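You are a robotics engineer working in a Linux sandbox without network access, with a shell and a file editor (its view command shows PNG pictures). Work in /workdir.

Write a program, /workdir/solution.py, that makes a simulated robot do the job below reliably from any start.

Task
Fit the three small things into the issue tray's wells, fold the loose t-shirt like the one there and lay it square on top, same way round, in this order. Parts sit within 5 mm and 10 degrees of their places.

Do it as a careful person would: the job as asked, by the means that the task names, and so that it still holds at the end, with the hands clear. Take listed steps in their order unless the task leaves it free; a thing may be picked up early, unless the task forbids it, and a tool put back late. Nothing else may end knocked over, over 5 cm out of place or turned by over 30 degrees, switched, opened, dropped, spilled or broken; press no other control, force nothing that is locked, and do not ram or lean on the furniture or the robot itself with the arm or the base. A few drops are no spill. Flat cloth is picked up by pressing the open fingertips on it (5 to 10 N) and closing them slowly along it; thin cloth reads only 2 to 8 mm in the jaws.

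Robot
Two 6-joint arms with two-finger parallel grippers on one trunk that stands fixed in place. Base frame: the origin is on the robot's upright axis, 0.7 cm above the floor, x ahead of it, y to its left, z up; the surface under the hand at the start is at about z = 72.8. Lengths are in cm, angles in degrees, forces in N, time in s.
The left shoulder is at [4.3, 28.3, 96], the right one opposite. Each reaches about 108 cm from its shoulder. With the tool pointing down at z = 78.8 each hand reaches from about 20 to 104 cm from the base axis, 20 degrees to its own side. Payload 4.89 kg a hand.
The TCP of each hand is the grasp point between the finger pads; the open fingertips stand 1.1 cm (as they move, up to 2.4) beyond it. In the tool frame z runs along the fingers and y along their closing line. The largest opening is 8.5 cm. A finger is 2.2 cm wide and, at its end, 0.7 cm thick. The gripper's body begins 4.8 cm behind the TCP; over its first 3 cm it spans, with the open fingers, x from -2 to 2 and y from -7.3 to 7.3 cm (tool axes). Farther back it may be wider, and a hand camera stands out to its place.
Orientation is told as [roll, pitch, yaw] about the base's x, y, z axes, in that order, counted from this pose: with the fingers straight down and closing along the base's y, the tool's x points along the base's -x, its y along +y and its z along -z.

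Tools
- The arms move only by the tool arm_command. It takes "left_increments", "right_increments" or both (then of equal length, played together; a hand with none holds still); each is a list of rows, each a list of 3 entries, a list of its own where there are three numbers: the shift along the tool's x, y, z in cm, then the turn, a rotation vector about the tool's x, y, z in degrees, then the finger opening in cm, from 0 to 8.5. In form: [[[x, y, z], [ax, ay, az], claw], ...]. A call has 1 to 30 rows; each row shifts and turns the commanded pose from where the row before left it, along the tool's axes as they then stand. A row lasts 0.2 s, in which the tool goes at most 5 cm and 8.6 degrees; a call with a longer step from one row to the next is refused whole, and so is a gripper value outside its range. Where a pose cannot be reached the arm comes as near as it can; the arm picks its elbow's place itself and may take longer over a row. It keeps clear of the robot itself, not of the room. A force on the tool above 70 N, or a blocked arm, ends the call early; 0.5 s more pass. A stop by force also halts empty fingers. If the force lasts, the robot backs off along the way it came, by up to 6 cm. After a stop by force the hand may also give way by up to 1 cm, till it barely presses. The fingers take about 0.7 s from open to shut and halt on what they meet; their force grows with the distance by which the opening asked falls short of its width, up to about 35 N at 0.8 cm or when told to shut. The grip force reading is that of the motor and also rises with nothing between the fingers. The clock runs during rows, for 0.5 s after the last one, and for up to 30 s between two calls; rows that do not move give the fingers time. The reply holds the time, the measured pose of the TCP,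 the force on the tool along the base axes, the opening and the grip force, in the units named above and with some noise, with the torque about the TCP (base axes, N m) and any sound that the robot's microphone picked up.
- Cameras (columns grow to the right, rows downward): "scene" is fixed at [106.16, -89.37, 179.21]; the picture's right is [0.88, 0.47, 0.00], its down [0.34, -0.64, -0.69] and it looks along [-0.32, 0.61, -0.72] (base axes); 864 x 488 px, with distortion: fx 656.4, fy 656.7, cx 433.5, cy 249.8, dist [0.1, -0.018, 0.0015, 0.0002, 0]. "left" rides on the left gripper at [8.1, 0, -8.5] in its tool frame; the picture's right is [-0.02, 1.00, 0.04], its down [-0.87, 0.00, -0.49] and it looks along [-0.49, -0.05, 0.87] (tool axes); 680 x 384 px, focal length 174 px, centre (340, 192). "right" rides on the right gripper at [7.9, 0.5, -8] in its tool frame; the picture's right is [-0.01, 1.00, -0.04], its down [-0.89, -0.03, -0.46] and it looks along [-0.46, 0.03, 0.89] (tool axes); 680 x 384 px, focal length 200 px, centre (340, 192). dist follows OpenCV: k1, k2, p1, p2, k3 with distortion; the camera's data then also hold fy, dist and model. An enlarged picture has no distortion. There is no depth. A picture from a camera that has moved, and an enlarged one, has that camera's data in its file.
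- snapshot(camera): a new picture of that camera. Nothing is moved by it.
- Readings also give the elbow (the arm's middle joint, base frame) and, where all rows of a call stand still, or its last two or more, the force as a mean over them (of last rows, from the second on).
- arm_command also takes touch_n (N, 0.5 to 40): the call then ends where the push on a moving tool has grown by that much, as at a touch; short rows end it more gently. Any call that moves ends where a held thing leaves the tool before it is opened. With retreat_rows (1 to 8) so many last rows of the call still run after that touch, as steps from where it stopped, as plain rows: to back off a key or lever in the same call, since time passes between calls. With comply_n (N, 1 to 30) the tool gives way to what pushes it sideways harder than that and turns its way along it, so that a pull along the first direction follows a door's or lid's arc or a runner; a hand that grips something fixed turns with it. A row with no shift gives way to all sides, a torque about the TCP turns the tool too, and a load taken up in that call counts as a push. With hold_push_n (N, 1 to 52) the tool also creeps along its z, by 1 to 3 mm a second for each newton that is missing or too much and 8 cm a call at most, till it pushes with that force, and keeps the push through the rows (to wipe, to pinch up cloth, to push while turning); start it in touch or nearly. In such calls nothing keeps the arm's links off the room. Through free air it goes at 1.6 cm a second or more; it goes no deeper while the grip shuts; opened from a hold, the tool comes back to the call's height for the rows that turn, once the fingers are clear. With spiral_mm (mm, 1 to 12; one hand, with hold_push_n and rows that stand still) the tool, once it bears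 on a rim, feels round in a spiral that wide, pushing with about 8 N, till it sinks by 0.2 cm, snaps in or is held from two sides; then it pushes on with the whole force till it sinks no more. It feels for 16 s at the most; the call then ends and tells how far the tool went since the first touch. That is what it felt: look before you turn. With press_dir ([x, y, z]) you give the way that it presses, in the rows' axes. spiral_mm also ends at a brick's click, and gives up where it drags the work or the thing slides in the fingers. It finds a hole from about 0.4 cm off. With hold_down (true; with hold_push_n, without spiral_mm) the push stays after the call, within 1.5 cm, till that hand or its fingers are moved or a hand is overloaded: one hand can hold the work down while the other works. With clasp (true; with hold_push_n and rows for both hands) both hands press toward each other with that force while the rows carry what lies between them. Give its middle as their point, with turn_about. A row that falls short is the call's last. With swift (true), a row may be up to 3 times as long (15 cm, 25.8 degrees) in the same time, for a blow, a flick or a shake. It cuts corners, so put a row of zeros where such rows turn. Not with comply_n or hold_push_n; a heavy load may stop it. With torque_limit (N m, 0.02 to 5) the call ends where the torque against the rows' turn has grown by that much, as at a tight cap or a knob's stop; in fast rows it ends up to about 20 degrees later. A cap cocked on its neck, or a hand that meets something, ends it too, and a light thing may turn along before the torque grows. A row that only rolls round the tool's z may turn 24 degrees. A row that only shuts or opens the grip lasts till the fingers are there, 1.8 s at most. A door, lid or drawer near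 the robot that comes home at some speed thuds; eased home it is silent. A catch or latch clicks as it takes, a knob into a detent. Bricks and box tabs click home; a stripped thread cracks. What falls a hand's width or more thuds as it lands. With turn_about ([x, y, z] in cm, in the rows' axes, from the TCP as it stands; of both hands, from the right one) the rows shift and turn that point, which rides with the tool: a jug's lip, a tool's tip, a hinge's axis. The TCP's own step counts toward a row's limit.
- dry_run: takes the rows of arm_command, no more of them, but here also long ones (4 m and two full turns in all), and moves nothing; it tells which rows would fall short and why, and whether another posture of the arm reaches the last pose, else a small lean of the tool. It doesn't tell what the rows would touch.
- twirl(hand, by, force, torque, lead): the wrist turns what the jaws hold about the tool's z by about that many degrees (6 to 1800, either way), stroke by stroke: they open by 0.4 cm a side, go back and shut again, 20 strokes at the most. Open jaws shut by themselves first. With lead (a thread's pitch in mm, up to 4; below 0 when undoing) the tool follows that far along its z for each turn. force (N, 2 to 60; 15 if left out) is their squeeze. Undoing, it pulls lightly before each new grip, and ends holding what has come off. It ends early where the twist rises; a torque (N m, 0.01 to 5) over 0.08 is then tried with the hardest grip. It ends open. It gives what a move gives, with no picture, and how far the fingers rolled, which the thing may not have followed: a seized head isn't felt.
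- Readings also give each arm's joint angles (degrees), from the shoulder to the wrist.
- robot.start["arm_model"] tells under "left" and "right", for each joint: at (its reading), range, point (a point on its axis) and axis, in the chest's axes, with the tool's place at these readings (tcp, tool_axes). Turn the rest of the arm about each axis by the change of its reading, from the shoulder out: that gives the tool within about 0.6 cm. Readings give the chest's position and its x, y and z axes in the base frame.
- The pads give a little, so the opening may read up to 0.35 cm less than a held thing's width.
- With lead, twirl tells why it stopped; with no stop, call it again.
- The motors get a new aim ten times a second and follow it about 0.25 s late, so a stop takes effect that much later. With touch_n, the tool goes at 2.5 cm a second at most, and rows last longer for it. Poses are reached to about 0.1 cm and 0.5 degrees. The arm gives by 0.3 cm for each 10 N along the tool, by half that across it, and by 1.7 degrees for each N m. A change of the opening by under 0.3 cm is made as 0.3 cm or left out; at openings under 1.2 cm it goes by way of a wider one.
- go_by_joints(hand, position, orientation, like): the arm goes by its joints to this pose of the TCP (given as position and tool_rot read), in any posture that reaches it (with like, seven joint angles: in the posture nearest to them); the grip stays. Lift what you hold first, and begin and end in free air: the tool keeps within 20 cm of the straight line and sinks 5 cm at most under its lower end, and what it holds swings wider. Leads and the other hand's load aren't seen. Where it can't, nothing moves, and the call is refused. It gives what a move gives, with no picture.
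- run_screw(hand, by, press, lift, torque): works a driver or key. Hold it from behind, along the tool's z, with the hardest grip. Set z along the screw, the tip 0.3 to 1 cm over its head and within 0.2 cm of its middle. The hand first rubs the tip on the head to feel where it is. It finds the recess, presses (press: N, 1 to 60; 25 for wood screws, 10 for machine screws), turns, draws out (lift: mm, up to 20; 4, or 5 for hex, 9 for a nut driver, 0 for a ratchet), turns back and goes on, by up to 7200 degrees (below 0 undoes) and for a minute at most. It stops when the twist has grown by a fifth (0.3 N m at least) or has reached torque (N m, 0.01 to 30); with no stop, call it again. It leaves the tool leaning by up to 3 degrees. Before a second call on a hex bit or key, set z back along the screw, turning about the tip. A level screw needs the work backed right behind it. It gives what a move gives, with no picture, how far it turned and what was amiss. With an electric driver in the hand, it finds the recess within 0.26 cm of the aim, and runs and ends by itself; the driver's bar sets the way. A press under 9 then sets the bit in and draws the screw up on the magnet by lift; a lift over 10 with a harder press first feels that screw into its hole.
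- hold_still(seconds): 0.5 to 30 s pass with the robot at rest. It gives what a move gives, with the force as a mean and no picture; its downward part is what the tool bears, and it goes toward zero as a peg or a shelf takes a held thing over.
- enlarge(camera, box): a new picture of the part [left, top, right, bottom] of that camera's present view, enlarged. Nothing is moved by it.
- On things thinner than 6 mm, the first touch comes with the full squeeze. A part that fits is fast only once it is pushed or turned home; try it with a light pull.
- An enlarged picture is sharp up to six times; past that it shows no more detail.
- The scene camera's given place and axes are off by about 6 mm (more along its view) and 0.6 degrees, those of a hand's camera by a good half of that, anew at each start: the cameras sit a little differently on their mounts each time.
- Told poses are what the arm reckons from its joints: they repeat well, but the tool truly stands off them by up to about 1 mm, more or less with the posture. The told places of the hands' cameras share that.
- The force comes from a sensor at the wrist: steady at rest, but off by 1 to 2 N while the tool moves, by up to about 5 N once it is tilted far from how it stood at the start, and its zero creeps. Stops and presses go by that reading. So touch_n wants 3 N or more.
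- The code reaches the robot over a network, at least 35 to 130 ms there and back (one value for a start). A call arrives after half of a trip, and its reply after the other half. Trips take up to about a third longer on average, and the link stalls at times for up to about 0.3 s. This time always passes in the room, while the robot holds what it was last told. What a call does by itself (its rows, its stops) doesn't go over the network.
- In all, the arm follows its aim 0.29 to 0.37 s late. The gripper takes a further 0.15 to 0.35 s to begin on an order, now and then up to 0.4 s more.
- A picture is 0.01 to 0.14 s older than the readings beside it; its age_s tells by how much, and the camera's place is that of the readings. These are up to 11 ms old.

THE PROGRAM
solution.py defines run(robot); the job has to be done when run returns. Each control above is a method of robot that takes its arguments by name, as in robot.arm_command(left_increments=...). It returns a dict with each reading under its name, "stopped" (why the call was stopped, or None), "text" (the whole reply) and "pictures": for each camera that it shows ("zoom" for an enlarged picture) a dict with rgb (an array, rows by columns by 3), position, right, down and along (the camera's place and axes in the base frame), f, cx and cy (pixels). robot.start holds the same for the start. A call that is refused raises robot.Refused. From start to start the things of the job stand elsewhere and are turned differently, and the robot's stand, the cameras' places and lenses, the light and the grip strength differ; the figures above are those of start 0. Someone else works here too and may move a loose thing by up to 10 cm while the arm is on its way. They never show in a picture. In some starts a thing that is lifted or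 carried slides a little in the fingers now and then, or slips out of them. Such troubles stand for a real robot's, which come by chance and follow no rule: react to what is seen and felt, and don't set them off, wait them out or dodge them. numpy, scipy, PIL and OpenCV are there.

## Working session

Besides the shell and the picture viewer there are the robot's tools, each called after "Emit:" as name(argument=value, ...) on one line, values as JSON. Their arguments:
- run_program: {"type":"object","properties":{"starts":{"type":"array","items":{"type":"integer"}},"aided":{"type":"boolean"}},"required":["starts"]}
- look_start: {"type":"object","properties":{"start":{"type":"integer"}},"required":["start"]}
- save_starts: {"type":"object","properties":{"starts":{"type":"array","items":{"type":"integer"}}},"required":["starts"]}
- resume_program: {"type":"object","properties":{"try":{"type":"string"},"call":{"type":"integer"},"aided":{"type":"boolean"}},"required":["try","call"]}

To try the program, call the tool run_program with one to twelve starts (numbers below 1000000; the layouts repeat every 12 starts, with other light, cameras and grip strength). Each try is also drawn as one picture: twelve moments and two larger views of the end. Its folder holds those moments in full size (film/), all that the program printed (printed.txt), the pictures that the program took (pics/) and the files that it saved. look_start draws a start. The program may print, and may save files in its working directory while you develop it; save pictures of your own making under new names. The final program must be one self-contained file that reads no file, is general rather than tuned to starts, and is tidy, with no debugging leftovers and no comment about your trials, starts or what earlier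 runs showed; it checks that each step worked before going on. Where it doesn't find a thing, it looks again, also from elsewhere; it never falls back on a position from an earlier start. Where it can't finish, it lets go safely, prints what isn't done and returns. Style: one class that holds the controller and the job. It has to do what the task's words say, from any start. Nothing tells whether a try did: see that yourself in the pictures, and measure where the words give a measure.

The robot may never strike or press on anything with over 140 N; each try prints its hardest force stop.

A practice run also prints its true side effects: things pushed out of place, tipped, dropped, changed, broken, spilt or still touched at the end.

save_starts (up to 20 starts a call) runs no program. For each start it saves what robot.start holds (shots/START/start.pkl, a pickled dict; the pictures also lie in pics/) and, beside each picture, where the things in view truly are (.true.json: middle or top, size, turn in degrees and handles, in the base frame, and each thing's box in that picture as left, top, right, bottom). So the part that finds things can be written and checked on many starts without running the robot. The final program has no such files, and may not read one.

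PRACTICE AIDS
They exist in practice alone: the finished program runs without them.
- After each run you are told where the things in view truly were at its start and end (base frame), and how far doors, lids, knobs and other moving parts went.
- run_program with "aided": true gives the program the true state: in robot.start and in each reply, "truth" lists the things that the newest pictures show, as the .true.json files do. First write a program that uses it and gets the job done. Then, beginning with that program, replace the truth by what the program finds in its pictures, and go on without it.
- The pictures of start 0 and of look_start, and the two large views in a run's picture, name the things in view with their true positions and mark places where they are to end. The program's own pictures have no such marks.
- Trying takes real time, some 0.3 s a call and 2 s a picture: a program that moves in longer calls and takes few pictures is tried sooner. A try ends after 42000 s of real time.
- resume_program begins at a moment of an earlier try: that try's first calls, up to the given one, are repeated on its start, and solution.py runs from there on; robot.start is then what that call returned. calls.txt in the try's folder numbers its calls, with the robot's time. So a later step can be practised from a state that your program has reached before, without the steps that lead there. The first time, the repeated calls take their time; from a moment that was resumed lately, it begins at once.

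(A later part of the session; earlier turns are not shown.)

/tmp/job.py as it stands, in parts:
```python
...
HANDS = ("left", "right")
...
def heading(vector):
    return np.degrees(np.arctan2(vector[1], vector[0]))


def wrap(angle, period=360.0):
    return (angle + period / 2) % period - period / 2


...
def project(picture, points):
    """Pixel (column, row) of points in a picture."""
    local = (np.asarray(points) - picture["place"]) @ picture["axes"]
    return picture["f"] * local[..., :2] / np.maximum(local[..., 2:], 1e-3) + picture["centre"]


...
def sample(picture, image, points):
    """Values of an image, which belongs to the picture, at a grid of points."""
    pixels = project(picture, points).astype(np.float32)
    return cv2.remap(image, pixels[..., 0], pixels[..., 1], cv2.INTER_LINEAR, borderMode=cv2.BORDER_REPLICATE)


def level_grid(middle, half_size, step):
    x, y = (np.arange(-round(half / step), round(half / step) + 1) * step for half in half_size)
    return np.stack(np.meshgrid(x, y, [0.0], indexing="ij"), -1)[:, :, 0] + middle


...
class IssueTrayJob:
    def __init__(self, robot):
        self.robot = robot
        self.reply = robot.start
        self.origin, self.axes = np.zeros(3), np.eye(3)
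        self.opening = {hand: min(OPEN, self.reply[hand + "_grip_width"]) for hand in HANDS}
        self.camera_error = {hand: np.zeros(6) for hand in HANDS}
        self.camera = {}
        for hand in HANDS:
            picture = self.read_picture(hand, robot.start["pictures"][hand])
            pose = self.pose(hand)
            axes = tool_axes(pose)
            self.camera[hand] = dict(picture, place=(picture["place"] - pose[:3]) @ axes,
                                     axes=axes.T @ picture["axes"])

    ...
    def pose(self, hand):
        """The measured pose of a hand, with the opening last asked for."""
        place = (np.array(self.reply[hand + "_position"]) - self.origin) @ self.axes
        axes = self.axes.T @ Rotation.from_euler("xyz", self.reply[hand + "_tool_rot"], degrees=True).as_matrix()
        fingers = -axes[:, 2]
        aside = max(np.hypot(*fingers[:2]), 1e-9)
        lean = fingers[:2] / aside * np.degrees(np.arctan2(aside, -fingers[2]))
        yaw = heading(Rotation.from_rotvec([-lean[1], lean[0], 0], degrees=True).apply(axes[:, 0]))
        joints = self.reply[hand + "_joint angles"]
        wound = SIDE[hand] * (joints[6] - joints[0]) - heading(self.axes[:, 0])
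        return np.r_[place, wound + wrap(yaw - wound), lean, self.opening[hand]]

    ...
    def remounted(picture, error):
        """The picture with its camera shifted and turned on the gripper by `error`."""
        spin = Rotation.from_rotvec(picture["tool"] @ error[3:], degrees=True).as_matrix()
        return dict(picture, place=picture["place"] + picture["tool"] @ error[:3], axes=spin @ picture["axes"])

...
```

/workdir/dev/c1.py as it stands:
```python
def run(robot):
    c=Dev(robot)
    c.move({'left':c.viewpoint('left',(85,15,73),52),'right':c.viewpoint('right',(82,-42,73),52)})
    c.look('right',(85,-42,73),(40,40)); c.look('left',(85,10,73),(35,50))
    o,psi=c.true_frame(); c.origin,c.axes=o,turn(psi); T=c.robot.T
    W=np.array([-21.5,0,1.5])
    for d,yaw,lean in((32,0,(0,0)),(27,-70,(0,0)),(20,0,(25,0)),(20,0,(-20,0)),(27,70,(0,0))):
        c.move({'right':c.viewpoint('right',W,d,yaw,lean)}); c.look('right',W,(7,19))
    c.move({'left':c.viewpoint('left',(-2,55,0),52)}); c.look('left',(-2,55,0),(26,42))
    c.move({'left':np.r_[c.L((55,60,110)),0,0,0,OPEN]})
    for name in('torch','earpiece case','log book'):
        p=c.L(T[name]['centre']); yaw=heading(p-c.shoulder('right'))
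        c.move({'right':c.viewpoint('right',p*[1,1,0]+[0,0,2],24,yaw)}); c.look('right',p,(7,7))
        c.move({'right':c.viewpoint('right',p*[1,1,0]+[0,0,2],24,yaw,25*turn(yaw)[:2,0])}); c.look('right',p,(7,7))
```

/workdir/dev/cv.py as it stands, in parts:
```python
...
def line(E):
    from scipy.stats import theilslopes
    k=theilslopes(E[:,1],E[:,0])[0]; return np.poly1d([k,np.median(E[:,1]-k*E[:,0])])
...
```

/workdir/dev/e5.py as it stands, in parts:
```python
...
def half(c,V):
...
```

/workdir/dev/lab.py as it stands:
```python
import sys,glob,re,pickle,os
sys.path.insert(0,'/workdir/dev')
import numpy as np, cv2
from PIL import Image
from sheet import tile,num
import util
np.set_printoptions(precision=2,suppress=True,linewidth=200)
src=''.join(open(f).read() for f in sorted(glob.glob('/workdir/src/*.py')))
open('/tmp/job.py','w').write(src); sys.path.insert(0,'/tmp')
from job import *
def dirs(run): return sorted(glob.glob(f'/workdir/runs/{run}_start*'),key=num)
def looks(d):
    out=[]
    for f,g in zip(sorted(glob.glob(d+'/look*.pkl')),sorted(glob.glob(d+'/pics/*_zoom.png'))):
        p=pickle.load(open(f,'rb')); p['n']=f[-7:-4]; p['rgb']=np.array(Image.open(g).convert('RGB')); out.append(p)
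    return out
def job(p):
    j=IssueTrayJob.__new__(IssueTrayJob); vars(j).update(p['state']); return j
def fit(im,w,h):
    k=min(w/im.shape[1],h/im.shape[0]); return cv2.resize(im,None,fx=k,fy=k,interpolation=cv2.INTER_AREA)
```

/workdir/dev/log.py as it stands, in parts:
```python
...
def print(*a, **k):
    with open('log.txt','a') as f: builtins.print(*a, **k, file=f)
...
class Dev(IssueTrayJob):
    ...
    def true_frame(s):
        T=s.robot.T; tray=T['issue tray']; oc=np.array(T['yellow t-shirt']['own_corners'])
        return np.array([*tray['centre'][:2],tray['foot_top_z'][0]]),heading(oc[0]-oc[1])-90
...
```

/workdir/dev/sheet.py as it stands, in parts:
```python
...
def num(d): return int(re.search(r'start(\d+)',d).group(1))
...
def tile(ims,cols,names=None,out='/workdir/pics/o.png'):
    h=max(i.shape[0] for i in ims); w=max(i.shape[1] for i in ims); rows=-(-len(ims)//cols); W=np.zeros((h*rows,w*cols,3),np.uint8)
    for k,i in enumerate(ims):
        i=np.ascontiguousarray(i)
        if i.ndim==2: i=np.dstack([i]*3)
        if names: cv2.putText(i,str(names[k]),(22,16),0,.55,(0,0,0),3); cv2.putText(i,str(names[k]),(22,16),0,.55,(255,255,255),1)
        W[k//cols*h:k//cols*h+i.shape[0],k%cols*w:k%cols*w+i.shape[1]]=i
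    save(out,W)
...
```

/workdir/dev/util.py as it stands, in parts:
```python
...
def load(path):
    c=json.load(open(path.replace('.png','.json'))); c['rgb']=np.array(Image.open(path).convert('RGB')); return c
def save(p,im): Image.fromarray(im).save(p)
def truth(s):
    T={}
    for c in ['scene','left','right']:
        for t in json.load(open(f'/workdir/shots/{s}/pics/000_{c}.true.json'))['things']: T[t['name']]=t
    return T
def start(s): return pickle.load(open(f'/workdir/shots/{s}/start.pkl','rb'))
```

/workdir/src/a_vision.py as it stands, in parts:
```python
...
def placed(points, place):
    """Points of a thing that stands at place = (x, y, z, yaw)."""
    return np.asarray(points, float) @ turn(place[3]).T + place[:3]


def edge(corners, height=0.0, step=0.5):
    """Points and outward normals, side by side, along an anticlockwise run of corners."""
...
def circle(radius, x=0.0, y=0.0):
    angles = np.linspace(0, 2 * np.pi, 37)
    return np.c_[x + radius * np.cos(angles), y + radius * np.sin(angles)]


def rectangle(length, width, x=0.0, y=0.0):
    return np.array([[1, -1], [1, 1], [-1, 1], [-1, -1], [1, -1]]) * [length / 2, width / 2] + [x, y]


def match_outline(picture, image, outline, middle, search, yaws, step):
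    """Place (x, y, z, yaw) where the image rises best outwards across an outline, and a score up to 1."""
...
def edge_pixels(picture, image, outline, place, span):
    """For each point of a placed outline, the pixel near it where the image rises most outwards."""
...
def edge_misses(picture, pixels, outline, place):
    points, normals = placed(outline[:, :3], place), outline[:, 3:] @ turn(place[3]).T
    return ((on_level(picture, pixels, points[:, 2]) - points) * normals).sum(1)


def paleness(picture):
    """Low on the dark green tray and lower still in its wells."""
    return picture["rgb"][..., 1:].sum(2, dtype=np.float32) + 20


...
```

View /workdir/pics/o.png

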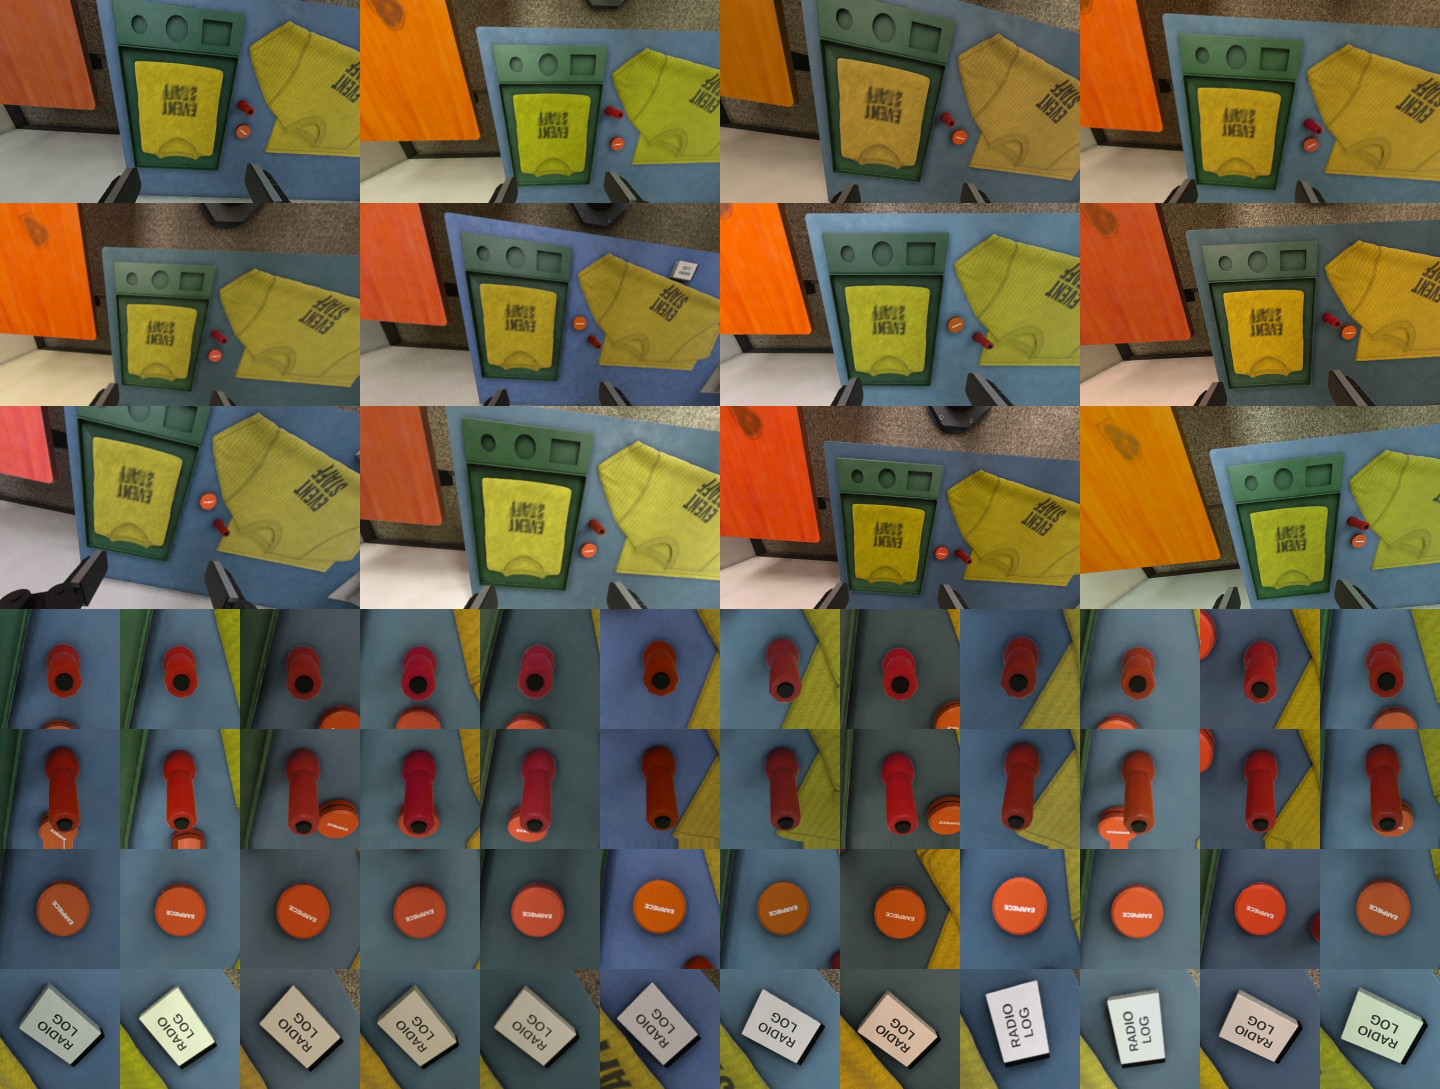

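```bash
cd /workdir && python - <<'E'
import re,glob,numpy as np
for d in sorted(glob.glob('runs/0[01][7890]_start*')):
    t=open(d+'/log.txt').read(); out=[]
    for m in re.finditer(r'\[\(\[(.*?)\], (\S+), (\d+)\)\] \[(.*?)\]\n.*\n.*\nseat height (\S+)',t):
        c=np.array(eval(m.group(1))); w=np.array(m.group(4).split(),float); dz=c[2]-w[2]-2.2
        out.append((np.round(c[:2]-w[:2],1).tolist(),round(dz,1),int(m.group(3)),round(float(m.group(5)),2)))
    if any(o[2]>1 or not .55<o[3]<.9 or max(map(abs,o[0]))>.25 for o in out): print(d[5:],str(out).replace('np.float64',''))
print(str(out).replace('np.float64',''))
E
cat > /tmp/t2.py <<'E'
import sys,time; sys.path.insert(0,'/workdir/dev')
from lab import *
def top(p,mid,half,s,g=5):
    G=level_grid(np.array(mid,float),half,1/s)[::-1,::-1]; im=sample(p,p['rgb'],G); o=im.copy()
    for u in np.arange(-100,200,g):
        r=int(round((mid[0]+half[0]-u)*s)); c=int(round((mid[1]+half[1]-u)*s)); cv2.line(o,(0,r),(9999,r),(255,255,255)); cv2.line(o,(c,0),(c,9999),(255,255,255))
    im=cv2.addWeighted(im,.8,o,.2,0)
    for u in np.arange(-100,200,g):
        r=int(round((mid[0]+half[0]-u)*s)); c=int(round((mid[1]+half[1]-u)*s)); cv2.putText(im,str(u),(1,r),0,.33,(255,255,255)); cv2.putText(im,str(u),(c,im.shape[0]-3),0,.33,(255,255,255))
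    return im
L=looks(dirs('011')[3]); e=np.array([0.21,0.05,0.08,0.01,-0.07,-0.18])
p=L[0]; o,F=L[2]['origin'],L[2]['frame']; p=IssueTrayJob.remounted(p,e); p=dict(p,place=(p['place']-o)@F,axes=F.T@p['axes'])
a=top(p,(2,0,2.0),(26,18),12); b=top(L[7],(-2,55,0.4),(26,38),12)
util.save('/workdir/pics/o.png',np.hstack([b,a]))
E
python /tmp/t2.py; sed -n '/^def top/,/return im/p' /tmp/t2.py >> dev/lab.py
```

```text
007_start0 [([-0.0, 0.0], (4.7), 0, 0.58), ([-0.1, 0.0], (0.2), 7, 1.75), ([-0.0, -0.0], (1.3), 0, 0.97)]
007_start10 [([0.1, -0.0], (4.6), 0, 0.58), ([-0.0, 0.1], (0.9), 0, 1.01), ([-0.1, 0.0], (1.1), 0, 0.92)]
007_start16 [([-0.2, -0.1], (4.6), 0, 0.67), ([-0.0, -0.1], (0.9), 0, 1.11), ([0.0, 0.0], (1.3), 0, 1.01)]
007_start25 [([-0.1, 0.0], (4.6), 0, 0.66), ([-0.1, -0.1], (0.8), 0, 1.0), ([0.0, 0.0], (1.1), 0, 0.91)]
007_start32 [([-0.0, 0.0], (4.5), 0, 0.73), ([-0.1, 0.1], (0.9), 0, 0.93), ([-0.0, 0.0], (1.1), 0, 0.84)]
007_start47 [([-0.0, 0.0], (4.7), 0, 0.6), ([0.0, 0.1], (0.9), 0, 1.06), ([-0.1, -0.1], (1.1), 0, 0.98)]
007_start51 [([-0.1, 0.2], (4.6), 0, 0.63), ([0.0, 0.0], (0.7), 0, 0.98), ([0.1, 0.1], (1.0), 0, 0.92)]
007_start9 [([0.1, 0.1], (4.5), 0, 0.62), ([0.0, 0.0], (0.3), 1, 1.22), ([-0.0, 0.0], (1.1), 0, 0.88)]
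008_start12 [([0.1, 0.0], (4.7), 0, 0.62), ([-0.1, -0.1], (0.9), 0, 1.05), ([-0.0, -0.0], (1.2), 0, 0.94)]
008_start16 [([-0.2, -0.1], (4.6), 0, 0.65), ([-0.0, -0.1], (0.5), 0, 1.13), ([0.0, 0.0], (1.2), 0, 1.01)]
008_start24 [([0.1, 0.0], (4.7), 0, 0.53), ([-0.2, -0.1], (0.4), 2, 1.25), ([-0.0, -0.0], (1.3), 0, 0.99)]
008_start3 [([0.0, -0.0], (4.6), 0, 0.68), ([-0.1, 0.0], (0.6), 0, 0.97), ([0.0, -0.0], (1.1), 0, 0.88)]
008_start31 [([-0.0, -0.1], (4.6), 0, 0.61), ([-0.1, 0.0], (0.9), 0, 1.04), ([0.1, -0.0], (1.2), 0, 0.96)]
008_start34 [([0.0, -0.0], (4.6), 0, 0.64), ([-0.0, 0.1], (0.9), 0, 0.92), ([-0.1, 0.1], (1.0), 0, 0.86)]
008_start38 [([0.0, -0.1], (4.7), 0, 0.62), ([0.0, -0.1], (0.4), 0, 1.1), ([0.0, 0.0], (1.1), 0, 0.9)]
008_start39 [([0.0, -0.0], (4.6), 0, 0.55), ([-0.1, 0.1], (0.7), 0, 0.96), ([0.0, -0.0], (1.1), 0, 0.91)]
008_start43 [([-0.0, 0.1], (4.6), 0, 0.65), ([-0.1, 0.1], (0.9), 0, 1.1), ([0.1, 0.1], (1.2), 0, 1.02)]
008_start45 [([0.0, 0.2], (4.5), 0, 0.64), ([0.0, 0.0], (0.7), 0, 0.92), ([-0.0, 0.1], (0.9), 0, 0.83)]
008_start49 [([-0.1, 0.0], (4.6), 0, 0.64), ([-0.1, 0.0], (0.9), 0, 1.05), ([0.0, 0.0], (1.1), 0, 0.96)]
008_start58 [([0.0, -0.0], (4.6), 0, 0.53), ([-0.0, 0.1], (0.9), 0, 0.98), ([0.0, 0.0], (1.1), 0, 0.91)]
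009_start12 [([0.1, 0.0], (4.6), 0, 0.67), ([0.0, -0.1], (0.9), 0, 1.02), ([-0.0, -0.0], (1.2), 0, 0.92)]
009_start16 [([-0.1, -0.1], (4.4), 0, 0.9), ([-0.0, -0.1], (1.0), 0, 1.12), ([0.0, -0.1], (1.3), 0, 1.02)]
009_start24 [([-0.0, -0.1], (4.7), 0, 0.59), ([-0.1, 0.0], (1.0), 0, 1.08), ([-0.0, -0.1], (1.4), 0, 1.0)]
009_start3 [([-0.1, 0.1], (4.6), 0, 0.64), ([-0.1, 0.0], (0.7), 0, 0.98), ([0.1, -0.0], (1.1), 0, 0.89)]
009_start31 [([-0.1, -0.0], (4.7), 0, 0.65), ([3.6, 62.5], (-1.3), 0, 0.49), ([0.0, 0.1], (0.5), 0, 1.26)]
009_start34 [([0.1, -0.0], (4.6), 0, 0.58), ([-0.1, 0.1], (0.6), 1, 0.91), ([-0.1, 0.0], (1.1), 0, 0.85)]
009_start38 [([0.0, -0.0], (4.6), 0, 0.63), ([-0.1, -0.1], (0.8), 0, 0.98), ([0.0, 0.1], (1.1), 0, 0.88)]
009_start39 [([0.0, -0.0], (4.6), 0, 0.58), ([-0.1, 0.0], (0.7), 0, 0.97), ([-0.1, -0.0], (1.2), 0, 0.9)]
009_start43 [([-0.0, 0.1], (4.6), 0, 0.65), ([-0.2, 0.0], (0.9), 0, 1.07), ([0.1, 0.2], (1.2), 0, 1.03)]
009_start45 [([0.0, 0.1], (4.5), 0, 0.61), ([-0.1, 0.0], (0.6), 0, 0.93), ([-0.0, 0.1], (1.0), 0, 0.84)]
009_start49 [([0.0, 0.0], (4.6), 0, 0.64), ([-0.1, 0.0], (0.9), 0, 1.05), ([0.0, -0.1], (1.2), 0, 0.97)]
009_start58 [([0.0, 0.1], (4.6), 0, 0.58), ([-0.0, 0.0], (0.9), 0, 0.98), ([-0.1, 0.1], (1.0), 0, 0.9)]
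010_start12 [([0.1, 0.0], (4.6), 0, 0.68), ([-0.1, 0.0], (1.0), 0, 1.02), ([-0.0, -0.0], (1.3), 0, 0.95)]
010_start16 [([-0.1, -0.1], (4.7), 0, 0.62), ([-0.0, -0.1], (0.7), 0, 1.11), ([0.0, -0.1], (1.3), 0, 1.02)]
010_start24 [([23.4, 39.1], (-0.5), 92, 0.07), ([-0.2, -0.1], (1.1), 0, 1.07), ([-0.0, -0.1], (1.4), 0, 0.98)]
010_start3 [([0.0, -0.0], (4.6), 0, 0.68), ([-0.2, 0.0], (0.7), 0, 0.98), ([0.0, -0.0], (1.1), 0, 0.91)]
010_start31 [([-0.0, -0.1], (4.7), 0, 0.62), ([-0.1, 0.0], (0.8), 0, 1.03), ([0.0, -0.0], (1.2), 0, 0.99)]
010_start34 [([0.1, -0.0], (4.5), 0, 0.65), ([-0.0, 0.0], (0.9), 0, 0.92), ([-0.1, 0.0], (1.1), 0, 0.86)]
010_start38 [([24.8, 28.9], (2.4), 0, -0.04), ([0.1, -0.1], (0.5), 1, 1.06), ([0.1, 0.0], (1.1), 0, 0.91)]
010_start39 [([0.0, 0.1], (4.6), 1, 0.56), ([-0.1, 0.1], (0.6), 0, 0.96), ([-0.1, -0.0], (1.1), 0, 0.91)]
010_start43 [([-0.0, 0.1], (4.7), 1, 0.62), ([-0.1, 0.1], (1.0), 0, 1.09), ([0.1, -0.0], (1.2), 0, 1.02)]
010_start45 [([0.0, 0.1], (4.5), 0, 0.61), ([-0.1, 0.0], (0.7), 0, 0.91), ([-0.0, 0.1], (1.0), 0, 0.83)]
010_start49 [([0.0, 0.1], (4.6), 0, 0.61), ([-0.1, 0.0], (0.8), 0, 1.04), ([0.0, -0.1], (1.2), 0, 0.98)]
010_start58 [([0.0, -0.0], (4.5), 0, 0.66), ([-0.0, 0.1], (0.9), 0, 0.97), ([-0.1, 0.0], (1.1), 0, 0.92)]
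[([0.0, -0.0], (4.5), 0, 0.66), ([-0.0, 0.1], (0.9), 0, 0.97), ([-0.1, 0.0], (1.1), 0, 0.92)]
```

View /workdir/pics/o.png

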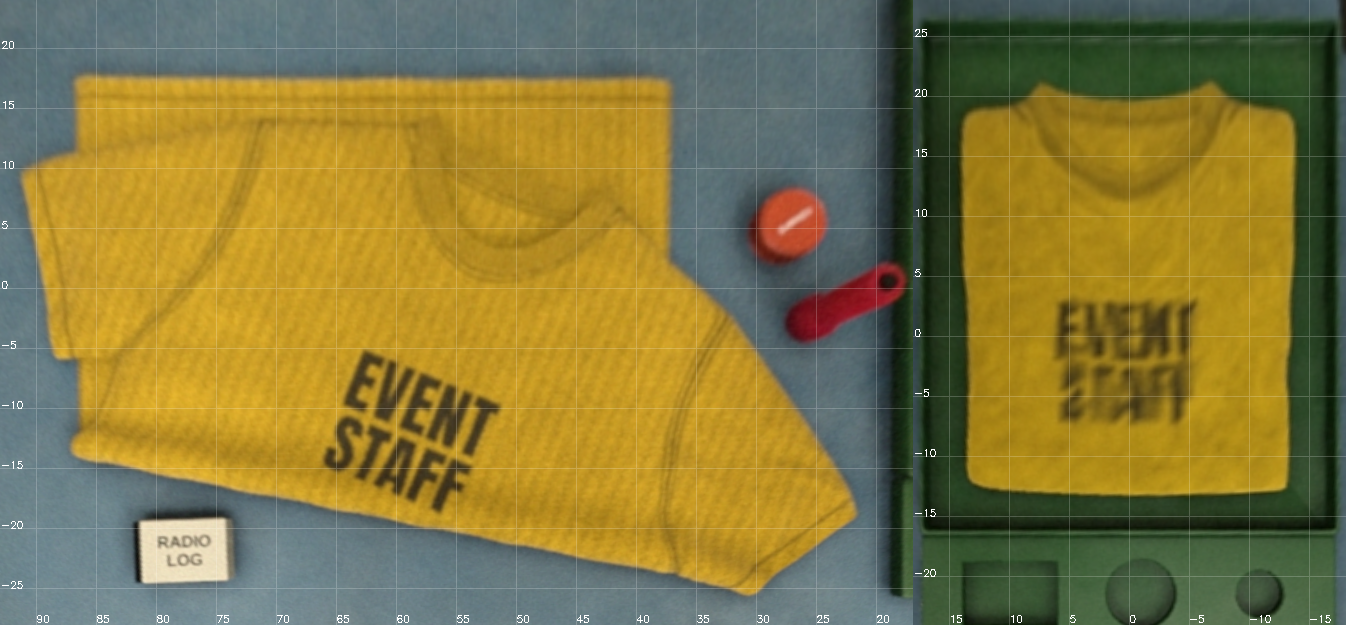

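```bash
cd /workdir && for n in 12 16 24 31 38 39 43 45 49 58; do echo -n "$n "; grep -h "PINCH" runs/010_start$n/log.txt | sed "s/PINCH//; s/'left'/l/g; s/'right'/r/g; s/[{}:,]//g" | tr '\n' '|'; echo; grep -h "SEE pulled\|SEE H1" runs/010_start$n/log.txt | sed "s/'co'.*top/ top/" | cut -c6-160; done; python dev/sheet.py top 010 0 -35 15 30 95 5.4 0.6 4
```

```text
12  l 2.5 r 4.5 7 l 0.0 r 0.4| l 3.2 r 4.5 7 l 0.71| l 2.5 r 4.5 7 l 0.09| l 3.2 r 4.5 7 l 0.28| r 6 l 6 7 r 0.71 l 0.81|
 pulled {'oc': [[5.2, 83.1, 0.2], [3.1, 35.6, 0.2], [-35.3, 39.1, 10.3], [-45.3, 88.0, 8.9]], 'neck': [-35.0, 61.6, 16.1],  top 23.2 0.66 {}
 H1 {'oc': [[5.1, 83.4, 0.2], [3.6, 35.5, 0.2], [-10.9, 38.0, 0.5], [-15.5, 82.5, 0.5]], 'neck': [-0.0, 59.1, 0.6],  top 3.8 0.49 {}
16  l 3 r 4.5 7 l 0.19 r 0.38| r 6 l 6 7 r 0.67 l 0.7|
 pulled {'oc': [[1.6, 85.6, 0.2], [1.2, 36.3, 0.2], [-36.2, 38.0, 12.3], [-44.3, 88.9, 11.5]], 'neck': [-34.2, 61.6, 16.1],  top 23.1 0.64 {}
 H1 {'oc': [[1.4, 85.6, 0.2], [1.5, 36.4, 0.2], [-8.9, 30.3, 0.1], [-13.0, 92.6, 2.1]], 'neck': [0.2, 60.2, 0.7],  top 2.7 0.54 {}
24  l 3.5 r 4.5 7 l 0.36 r 0.36| r 6 l 6 7 r 0.67 l 0.67|
 pulled {'oc': [[4.1, 85.6, 0.2], [3.1, 38.6, 0.2], [-33.4, 42.5, 8.5], [-34.5, 78.5, 9.1]], 'neck': [-35.6, 61.8, 18.4],  top 23.1 0.64 {}
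 H1 {'oc': [[4.2, 85.7, 0.2], [3.4, 38.5, 0.2], [-15.2, 40.6, 0.5], [-11.7, 78.1, 1.2]], 'neck': [3.3, 61.7, 0.8],  top 3.3 0.47 {}
31  l 2 r 4.5 7 l 0.0 r 0.36| l 2.7 r 4.5 7 l 0.13|
 pulled {'oc': [[2.5, 83.9, 0.2], [2.1, 35.7, 0.2], [-35.7, 39.5, 12.8], [-38.4, 89.9, 15.0]], 'neck': [-36.1, 60.1, 12.1],  top 23.2 0.67 {}
 H1 {'oc': [[1.7, 84.0, 0.2], [3.3, 36.0, 0.2], [-7.3, 28.9, 0.1], [-7.8, 87.1, 0.1]], 'neck': [-6.7, 58.1, 0.6],  top 4.3 0.52 {}
38  l 3 r 4.5 7 l 0.33 r 0.4| r 6 l 6 7 r 0.68 l 0.72|
 pulled {'oc': [[3.9, 85.5, 0.2], [3.1, 37.2, 0.2], [-36.3, 41.9, 6.8], [-33.5, 79.9, 8.4]], 'neck': [-36.3, 61.4, 17.1],  top 23.1 0.65 {}
 H1 {'oc': [[4.1, 85.5, 0.2], [3.8, 37.4, 0.2], [-15.6, 38.9, 1.1], [-12.8, 79.1, 0.5]], 'neck': [2.5, 61.3, 0.7],  top 3.7 0.48 {}
39  l 4 r 4.5 7 l 0.41 r 0.41| r 5 l 5 7 r 0.65 l 0.76|
 pulled {'oc': [[2.6, 87.2, 0.2], [2.5, 39.8, 0.2], [-36.7, 42.7, 6.8], [-35.9, 81.2, 7.8]], 'neck': [-35.7, 61.6, 18.0],  top 23.2 0.63 {}
 H1 {'oc': [[3.3, 87.1, 0.1], [2.8, 39.6, 0.2], [-16.8, 41.6, 0.6], [-16.8, 83.6, 0.8]], 'neck': [3.0, 63.1, 0.8],  top 3.4 0.46 {}
43  l 3 r 4.5 5 l 0.19 r 0.34|
 pulled {'oc': [[0.5, 85.7, 0.2], [0.1, 36.3, 0.2], [-37.5, 35.5, 14.6], [-43.0, 91.8, 14.6]], 'neck': [-34.9, 61.5, 13.3],  top 23.4 0.63 {}
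 H1 {'oc': [[-0.0, 85.7, 0.2], [0.2, 36.3, 0.2], [-9.9, 30.4, 0.1], [-11.1, 94.6, 0.1]], 'neck': [-8.2, 60.7, 0.6],  top 4.1 0.54 {}
45  l 2.5 r 4.5 7 l 0.2 r 0.4| r 7 l 7 7 r 0.76 l 0.73|
 pulled {'oc': [[3.8, 86.0, 0.1], [3.0, 37.6, 0.1], [-34.9, 41.6, 7.6], [-35.9, 79.5, 7.5]], 'neck': [-36.3, 61.2, 17.0],  top 23.2 0.63 {}
 H1 {'oc': [[3.8, 86.0, 0.1], [3.0, 37.5, 0.1], [-15.3, 40.0, 0.5], [-16.4, 79.5, 2.0]], 'neck': [0.7, 60.7, 0.6],  top 3.5 0.46 {}
49  l 2.5 r 4.5 9 l 0.17 r 0.41| r 5 l 5 7 r 0.61 l 0.87|
 pulled {'oc': [[3.9, 85.4, 0.2], [2.7, 37.1, 0.2], [-36.5, 42.2, 6.7], [-39.9, 79.6, 6.2]], 'neck': [-35.5, 61.2, 18.0],  top 23.2 0.63 {}
 H1 {'oc': [[4.4, 85.5, 0.2], [3.7, 37.1, 0.2], [-16.1, 39.6, 1.3], [-16.1, 88.4, 2.4]], 'neck': [2.6, 60.6, 0.6],  top 4.1 0.49 {}
58  l 3.5 r 4.5 5 l 0.29 r 0.36| r 6 l 6 7 r 0.68 l 0.76|
 pulled {'oc': [[2.1, 86.4, 0.1], [2.1, 37.3, 0.1], [-35.1, 39.3, 10.5], [-38.9, 85.9, 9.8]], 'neck': [-35.3, 61.8, 16.1],  top 23.2 0.65 {}
 H1 {'oc': [[2.2, 86.4, 0.1], [2.4, 37.3, 0.2], [-11.2, 39.4, 0.4], [-12.7, 84.1, 0.6]], 'neck': [0.6, 61.7, 0.6],  top 2.8 0.52 {}
```

View /workdir/pics/o.png

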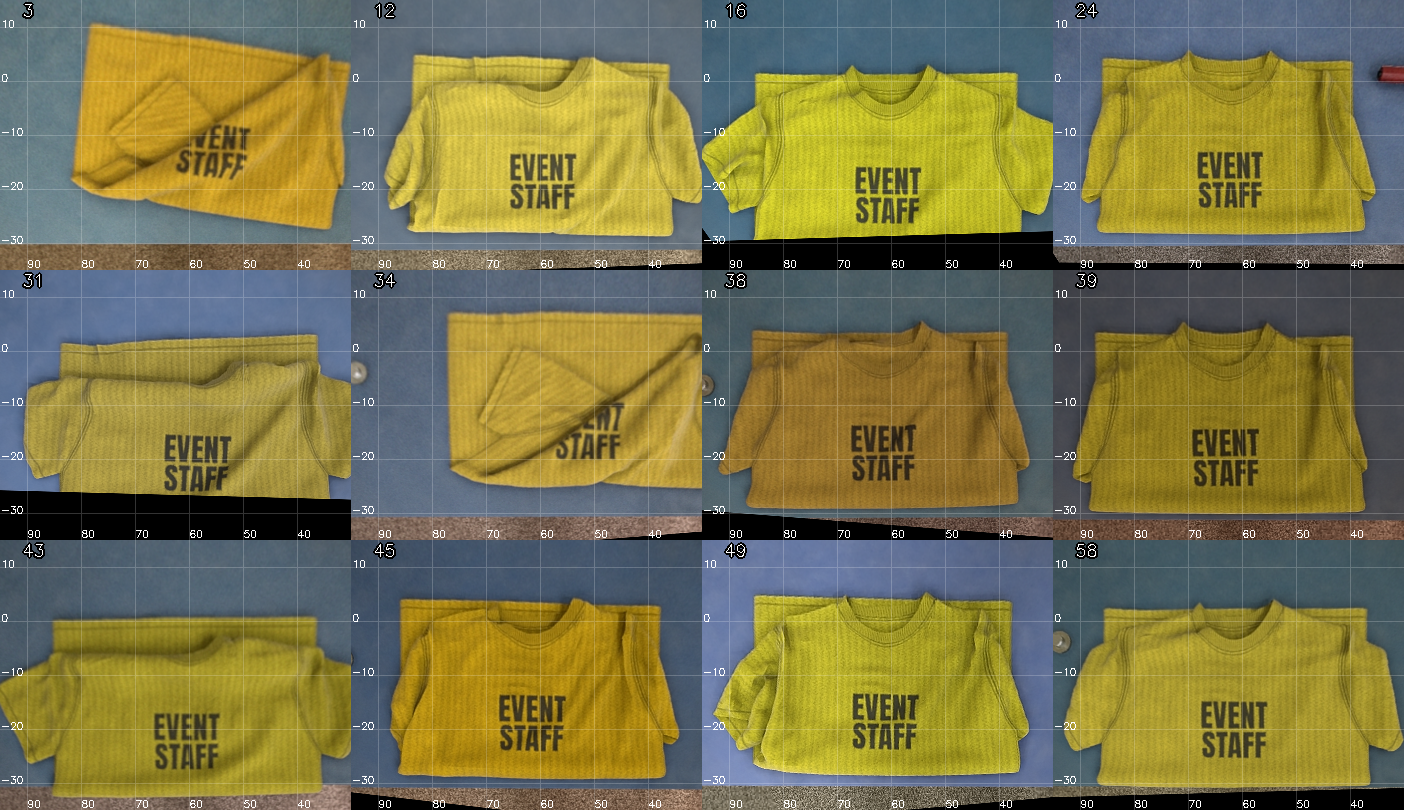

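```bash
cd /workdir && cat >> src/a_vision.py <<'E'
def redness(picture):
    rgb = cv2.GaussianBlur(picture["rgb"].astype(np.float32), (0, 0), 0.8)
    return np.maximum(rgb[..., 0] - 1.35 * rgb[..., 1], 0) / 50


def whiteness(picture):
    return np.log(cv2.GaussianBlur(picture["rgb"].min(2).astype(np.float32), (0, 0), 0.8) + 100)


E
cat > /tmp/t3.py <<'E'
import sys,time; sys.path.insert(0,'/workdir/dev')
from lab import *
C={'earpiece case':[], 'torch':[], 'shirt':[]}
for s in range(60):
    S=util.start(s); T=util.truth(s)
    for h in HANDS:
        c=S['pictures'][h]
        for k in C:
            if k!='shirt' and k not in T: continue
            P=np.array(T[k]['centre'])+([1.3,0,1.2] if k[0]=='e' else 0) if k!='shirt' else np.array(T['yellow t-shirt']['centre'])+[-2,-15,0]
            u,v=util.project(c,P).astype(int)
            if 3<u<677 and 3<v<190: C[k].append(c['rgb'][v,u].astype(float))
for k,v in C.items():
    v=np.array(v); r=v[:,0]/v[:,1].clip(1); y=(v[:,:2].min(1)-v[:,2])/(v.sum(1)+30); print(k,len(v),np.sort(r)[[0,1,2,-3,-2,-1]],np.sort(y)[[0,1,-2,-1]])
M=np.vstack([edge(circle(2,-21.5,-11),1.45),edge(circle(2.95,-21.5,-1),1.45),edge(rectangle(5.5,8,-21.5,10),1.45)])
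for d in dirs('011'):
    L=looks(d); obs=[]
    for p in L[2:7]:
        pl,sc=match_outline(p,np.log(paleness(p)),M,np.zeros(3),(3,3),np.arange(-3,3.1,1),0.12)
        obs.append(edge_pixels(p,paleness(p),M,pl,0.4))
    r=least_squares(lambda x:np.r_[np.concatenate([edge_misses(IssueTrayJob.remounted(p,x[4:]),q,M,x[:4]) for p,q in zip(L[2:7],obs)])/0.05,x[4:]/0.35],np.zeros(10),loss='cauchy')
    print(num(d),'wells',placed([-21.5,0,0],r.x[:4])-[-21.5,0,0],round(r.x[3],2),round(np.mean(abs(r.fun)<2.4),2),end='')
    for k,name,f,O,yaws in((8,'torch',redness,edge(circle(.75),9.3),[0]),(10,'earpiece case',lambda p:-redness(p),edge(circle(2.7),2.3),[0]),(12,'log book',lambda p:-whiteness(p),edge(rectangle(7.5,5),1.8,.3),np.arange(0,180,4))):
        p=IssueTrayJob.remounted(L[k],r.x[4:]); t=p['truth'][name]; c=(np.array(t['centre'])-p['origin'])@p['frame']
        pl,sc=match_outline(p,f(p),O,np.r_[c[:2],r.x[2]],(6,6),yaws,0.1); q=edge_pixels(p,f(p),O,pl,0.3)
        g=least_squares(lambda x:(edge_misses(p,q,O,pl+[x[0],x[1],0,x[2]*(len(yaws)>1)])-x[3])/.04,np.zeros(4),loss='cauchy')
        print(' |',round(sc,2),pl[:2]+g.x[:2]-c[:2],round(g.x[3],2),round(wrap(pl[3]+g.x[2]+heading(p['frame'][:,0])-t['yaw'],180),1) if k==12 else '',end='')
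    print()
E
python /tmp/t3.py
```

```text
Traceback (most recent call last):
  File "/tmp/t3.py", line 14, in <module>
    v=np.array(v); r=v[:,0]/v[:,1].clip(1); y=(v[:,:2].min(1)-v[:,2])/(v.sum(1)+30); print(k,len(v),np.sort(r)[[0,1,2,-3,-2,-1]],np.sort(y)[[0,1,-2,-1]])
                     ~^^^^^
IndexError: too many indices for array: array is 1-dimensional, but 2 were indexed
```

```bash
cd /workdir && sed -i 's/if 3<u<677 and 3<v<190: C\[k\].append/if 3<u<677 and 3<v<380 and c["rgb"][v,u,0]>1.5*c["rgb"][v,u,2]+25: C[k].append/' /tmp/t3.py && python /tmp/t3.py
```

```text
earpiece case 96 [1.25 1.45 1.55 2.7  2.77 2.88] [0.02 0.03 0.23 0.26]
torch 100 [ 2.52  2.57  2.66  8.69  8.88 11.45] [-0.09 -0.07  0.16  0.18]
shirt 86 [0.95 0.96 0.97 1.3  1.35 1.4 ] [0.16 0.17 0.35 0.36]
0 wells [-0.03  0.01  0.17] 0.21 0.89 | 0.95 [0.01 0.01] -0.08  | 0.93 [-0.04 -0.02] -0.02  | 0.73 [ 0.07 -0.25] 0.0 0.1
1 wells [-0.06 -0.08  0.03] 0.42 0.89 | 0.96 [-0.09  0.  ] -0.09  | 0.95 [-0.05 -0.01] -0.03  | 0.74 [-0.03 -0.16] 0.07 -0.2
2 wells [-0.02 -0.02  0.05] 0.06 0.91 | 0.94 [-0.01 -0.01] -0.08  | 0.95 [-0.   -0.05] 0.0  | 0.61 [ 0.01 -0.02] 0.04 0.1
3 wells [-0.07 -0.06  0.03] 0.13 0.92 | 0.96 [-0.03 -0.03] -0.09  | 0.95 [-0.02  0.  ] 0.0  | 0.76 [ 0.   -0.41] -0.0 0.1
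4 wells [-0.03 -0.08  0.05] 0.08 0.93 | 0.94 [-0.07 -0.07] -0.09  | 0.94 [-0.02 -0.03] 0.02  | 0.72 [ 0.07 -0.2 ] 0.02 -0.2
5 wells [-0.04 -0.05  0.  ] -0.13 0.95 | 0.93 [-0.1  -0.04] -0.09  | 0.95 [-0.03 -0.06] -0.01  | 0.67 [0.03 0.04] 0.03 -0.5
6 wells [-0.09 -0.05  0.03] 0.35 0.89 | 0.92 [-0.14 -0.05] -0.08  | 0.92 [-0.08 -0.07] -0.03  | 0.62 [ 0.16 -0.55] 0.03 0.4
7 wells [ 0.   -0.07  0.18] 0.02 0.93 | 0.96 [-0.04 -0.07] -0.07  | 0.95 [-0.01 -0.07] -0.01  | 0.75 [ 0.07 -0.29] -0.0 0.6
8 wells [-0.08 -0.05 -0.01] 0.14 0.91 | 0.93 [-0.1   0.04] -0.09  | 0.96 [-0.02 -0.01] 0.0  | 0.75 [-0.01  0.02] 0.03 -0.4
9 wells [ 0.02 -0.04  0.01] 0.26 0.92 | 0.94 [-0.01 -0.06] -0.09  | 0.95 [ 0.01 -0.17] -0.0  | 0.84 [-0.14 -0.28] 0.03 0.2
10 wells [ 0.02 -0.08  0.04] -0.02 0.96 | 0.95 [-0.   -0.06] -0.06  | 0.96 [-0.06 -0.09] -0.01  | 0.58 [ 0.27 -0.57] 0.0 -0.3
11 wells [-0.18 -0.03  0.01] 0.33 0.93 | 0.94 [-0.12 -0.1 ] -0.08  | 0.93 [-0.21 -0.19] -0.03  | 0.62 [ 0.01 -0.11] 0.0 0.3
```

```bash
cd /workdir && cat > /tmp/t4.py <<'E'
import sys,time; sys.path.insert(0,'/workdir/dev')
from lab import *
M=np.vstack([edge(circle(2,-21.5,-11),1.45),edge(circle(2.95,-21.5,-1),1.45),edge(rectangle(5.5,8,-21.5,10),1.45)])
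ims=[]
for d in dirs('011')[:12:2]:
    L=looks(d); obs=[]
    for p in L[2:7]:
        pl,sc=match_outline(p,np.log(paleness(p)),M,np.zeros(3),(3,3),np.arange(-3,3.1,1),0.12)
        obs.append(edge_pixels(p,paleness(p),M,pl,0.4))
    r=least_squares(lambda x:np.r_[np.concatenate([edge_misses(IssueTrayJob.remounted(p,x[4:]),q,M,x[:4]) for p,q in zip(L[2:7],obs)])/0.05,x[4:]/0.35],np.zeros(10),loss='cauchy')
    p=IssueTrayJob.remounted(L[12],r.x[4:]); t=p['truth']['log book']; c=(np.array(t['centre'])-p['origin'])@p['frame']
    G=placed(level_grid(np.zeros(3),(5,3.5),1/30),np.r_[c[:2],1.8,t['yaw']-heading(p['frame'][:,0])]); im=sample(p,p['rgb'],G)
    for a in(-3.75,3.75):
        for b in(-2.5,0,2.5): cv2.circle(im,(int((3.5+b)*30),int((5+a)*30)),2,(255,0,0),-1)
    ims.append(im)
c=util.load('/workdir/runs/010_start24/pics/037_right.png'); p=dict(rgb=c['rgb'],f=c['f'],centre=np.array([c['cx'],c['cy']])-.5,place=np.array(c['position']),axes=np.array([c['right'],c['down'],c['along']]).T)
print(p['place']); ims.append(top(p,(86,-17,74.6),(5,7),30,1)[:,:420]); ims.append(ims[-1][:,210:].copy()); ims[-2]=ims[-2][:,:211]
tile(ims,4)
E
python /tmp/t4.py
```

```text
[ 87.4  -25.93  95.07]
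```

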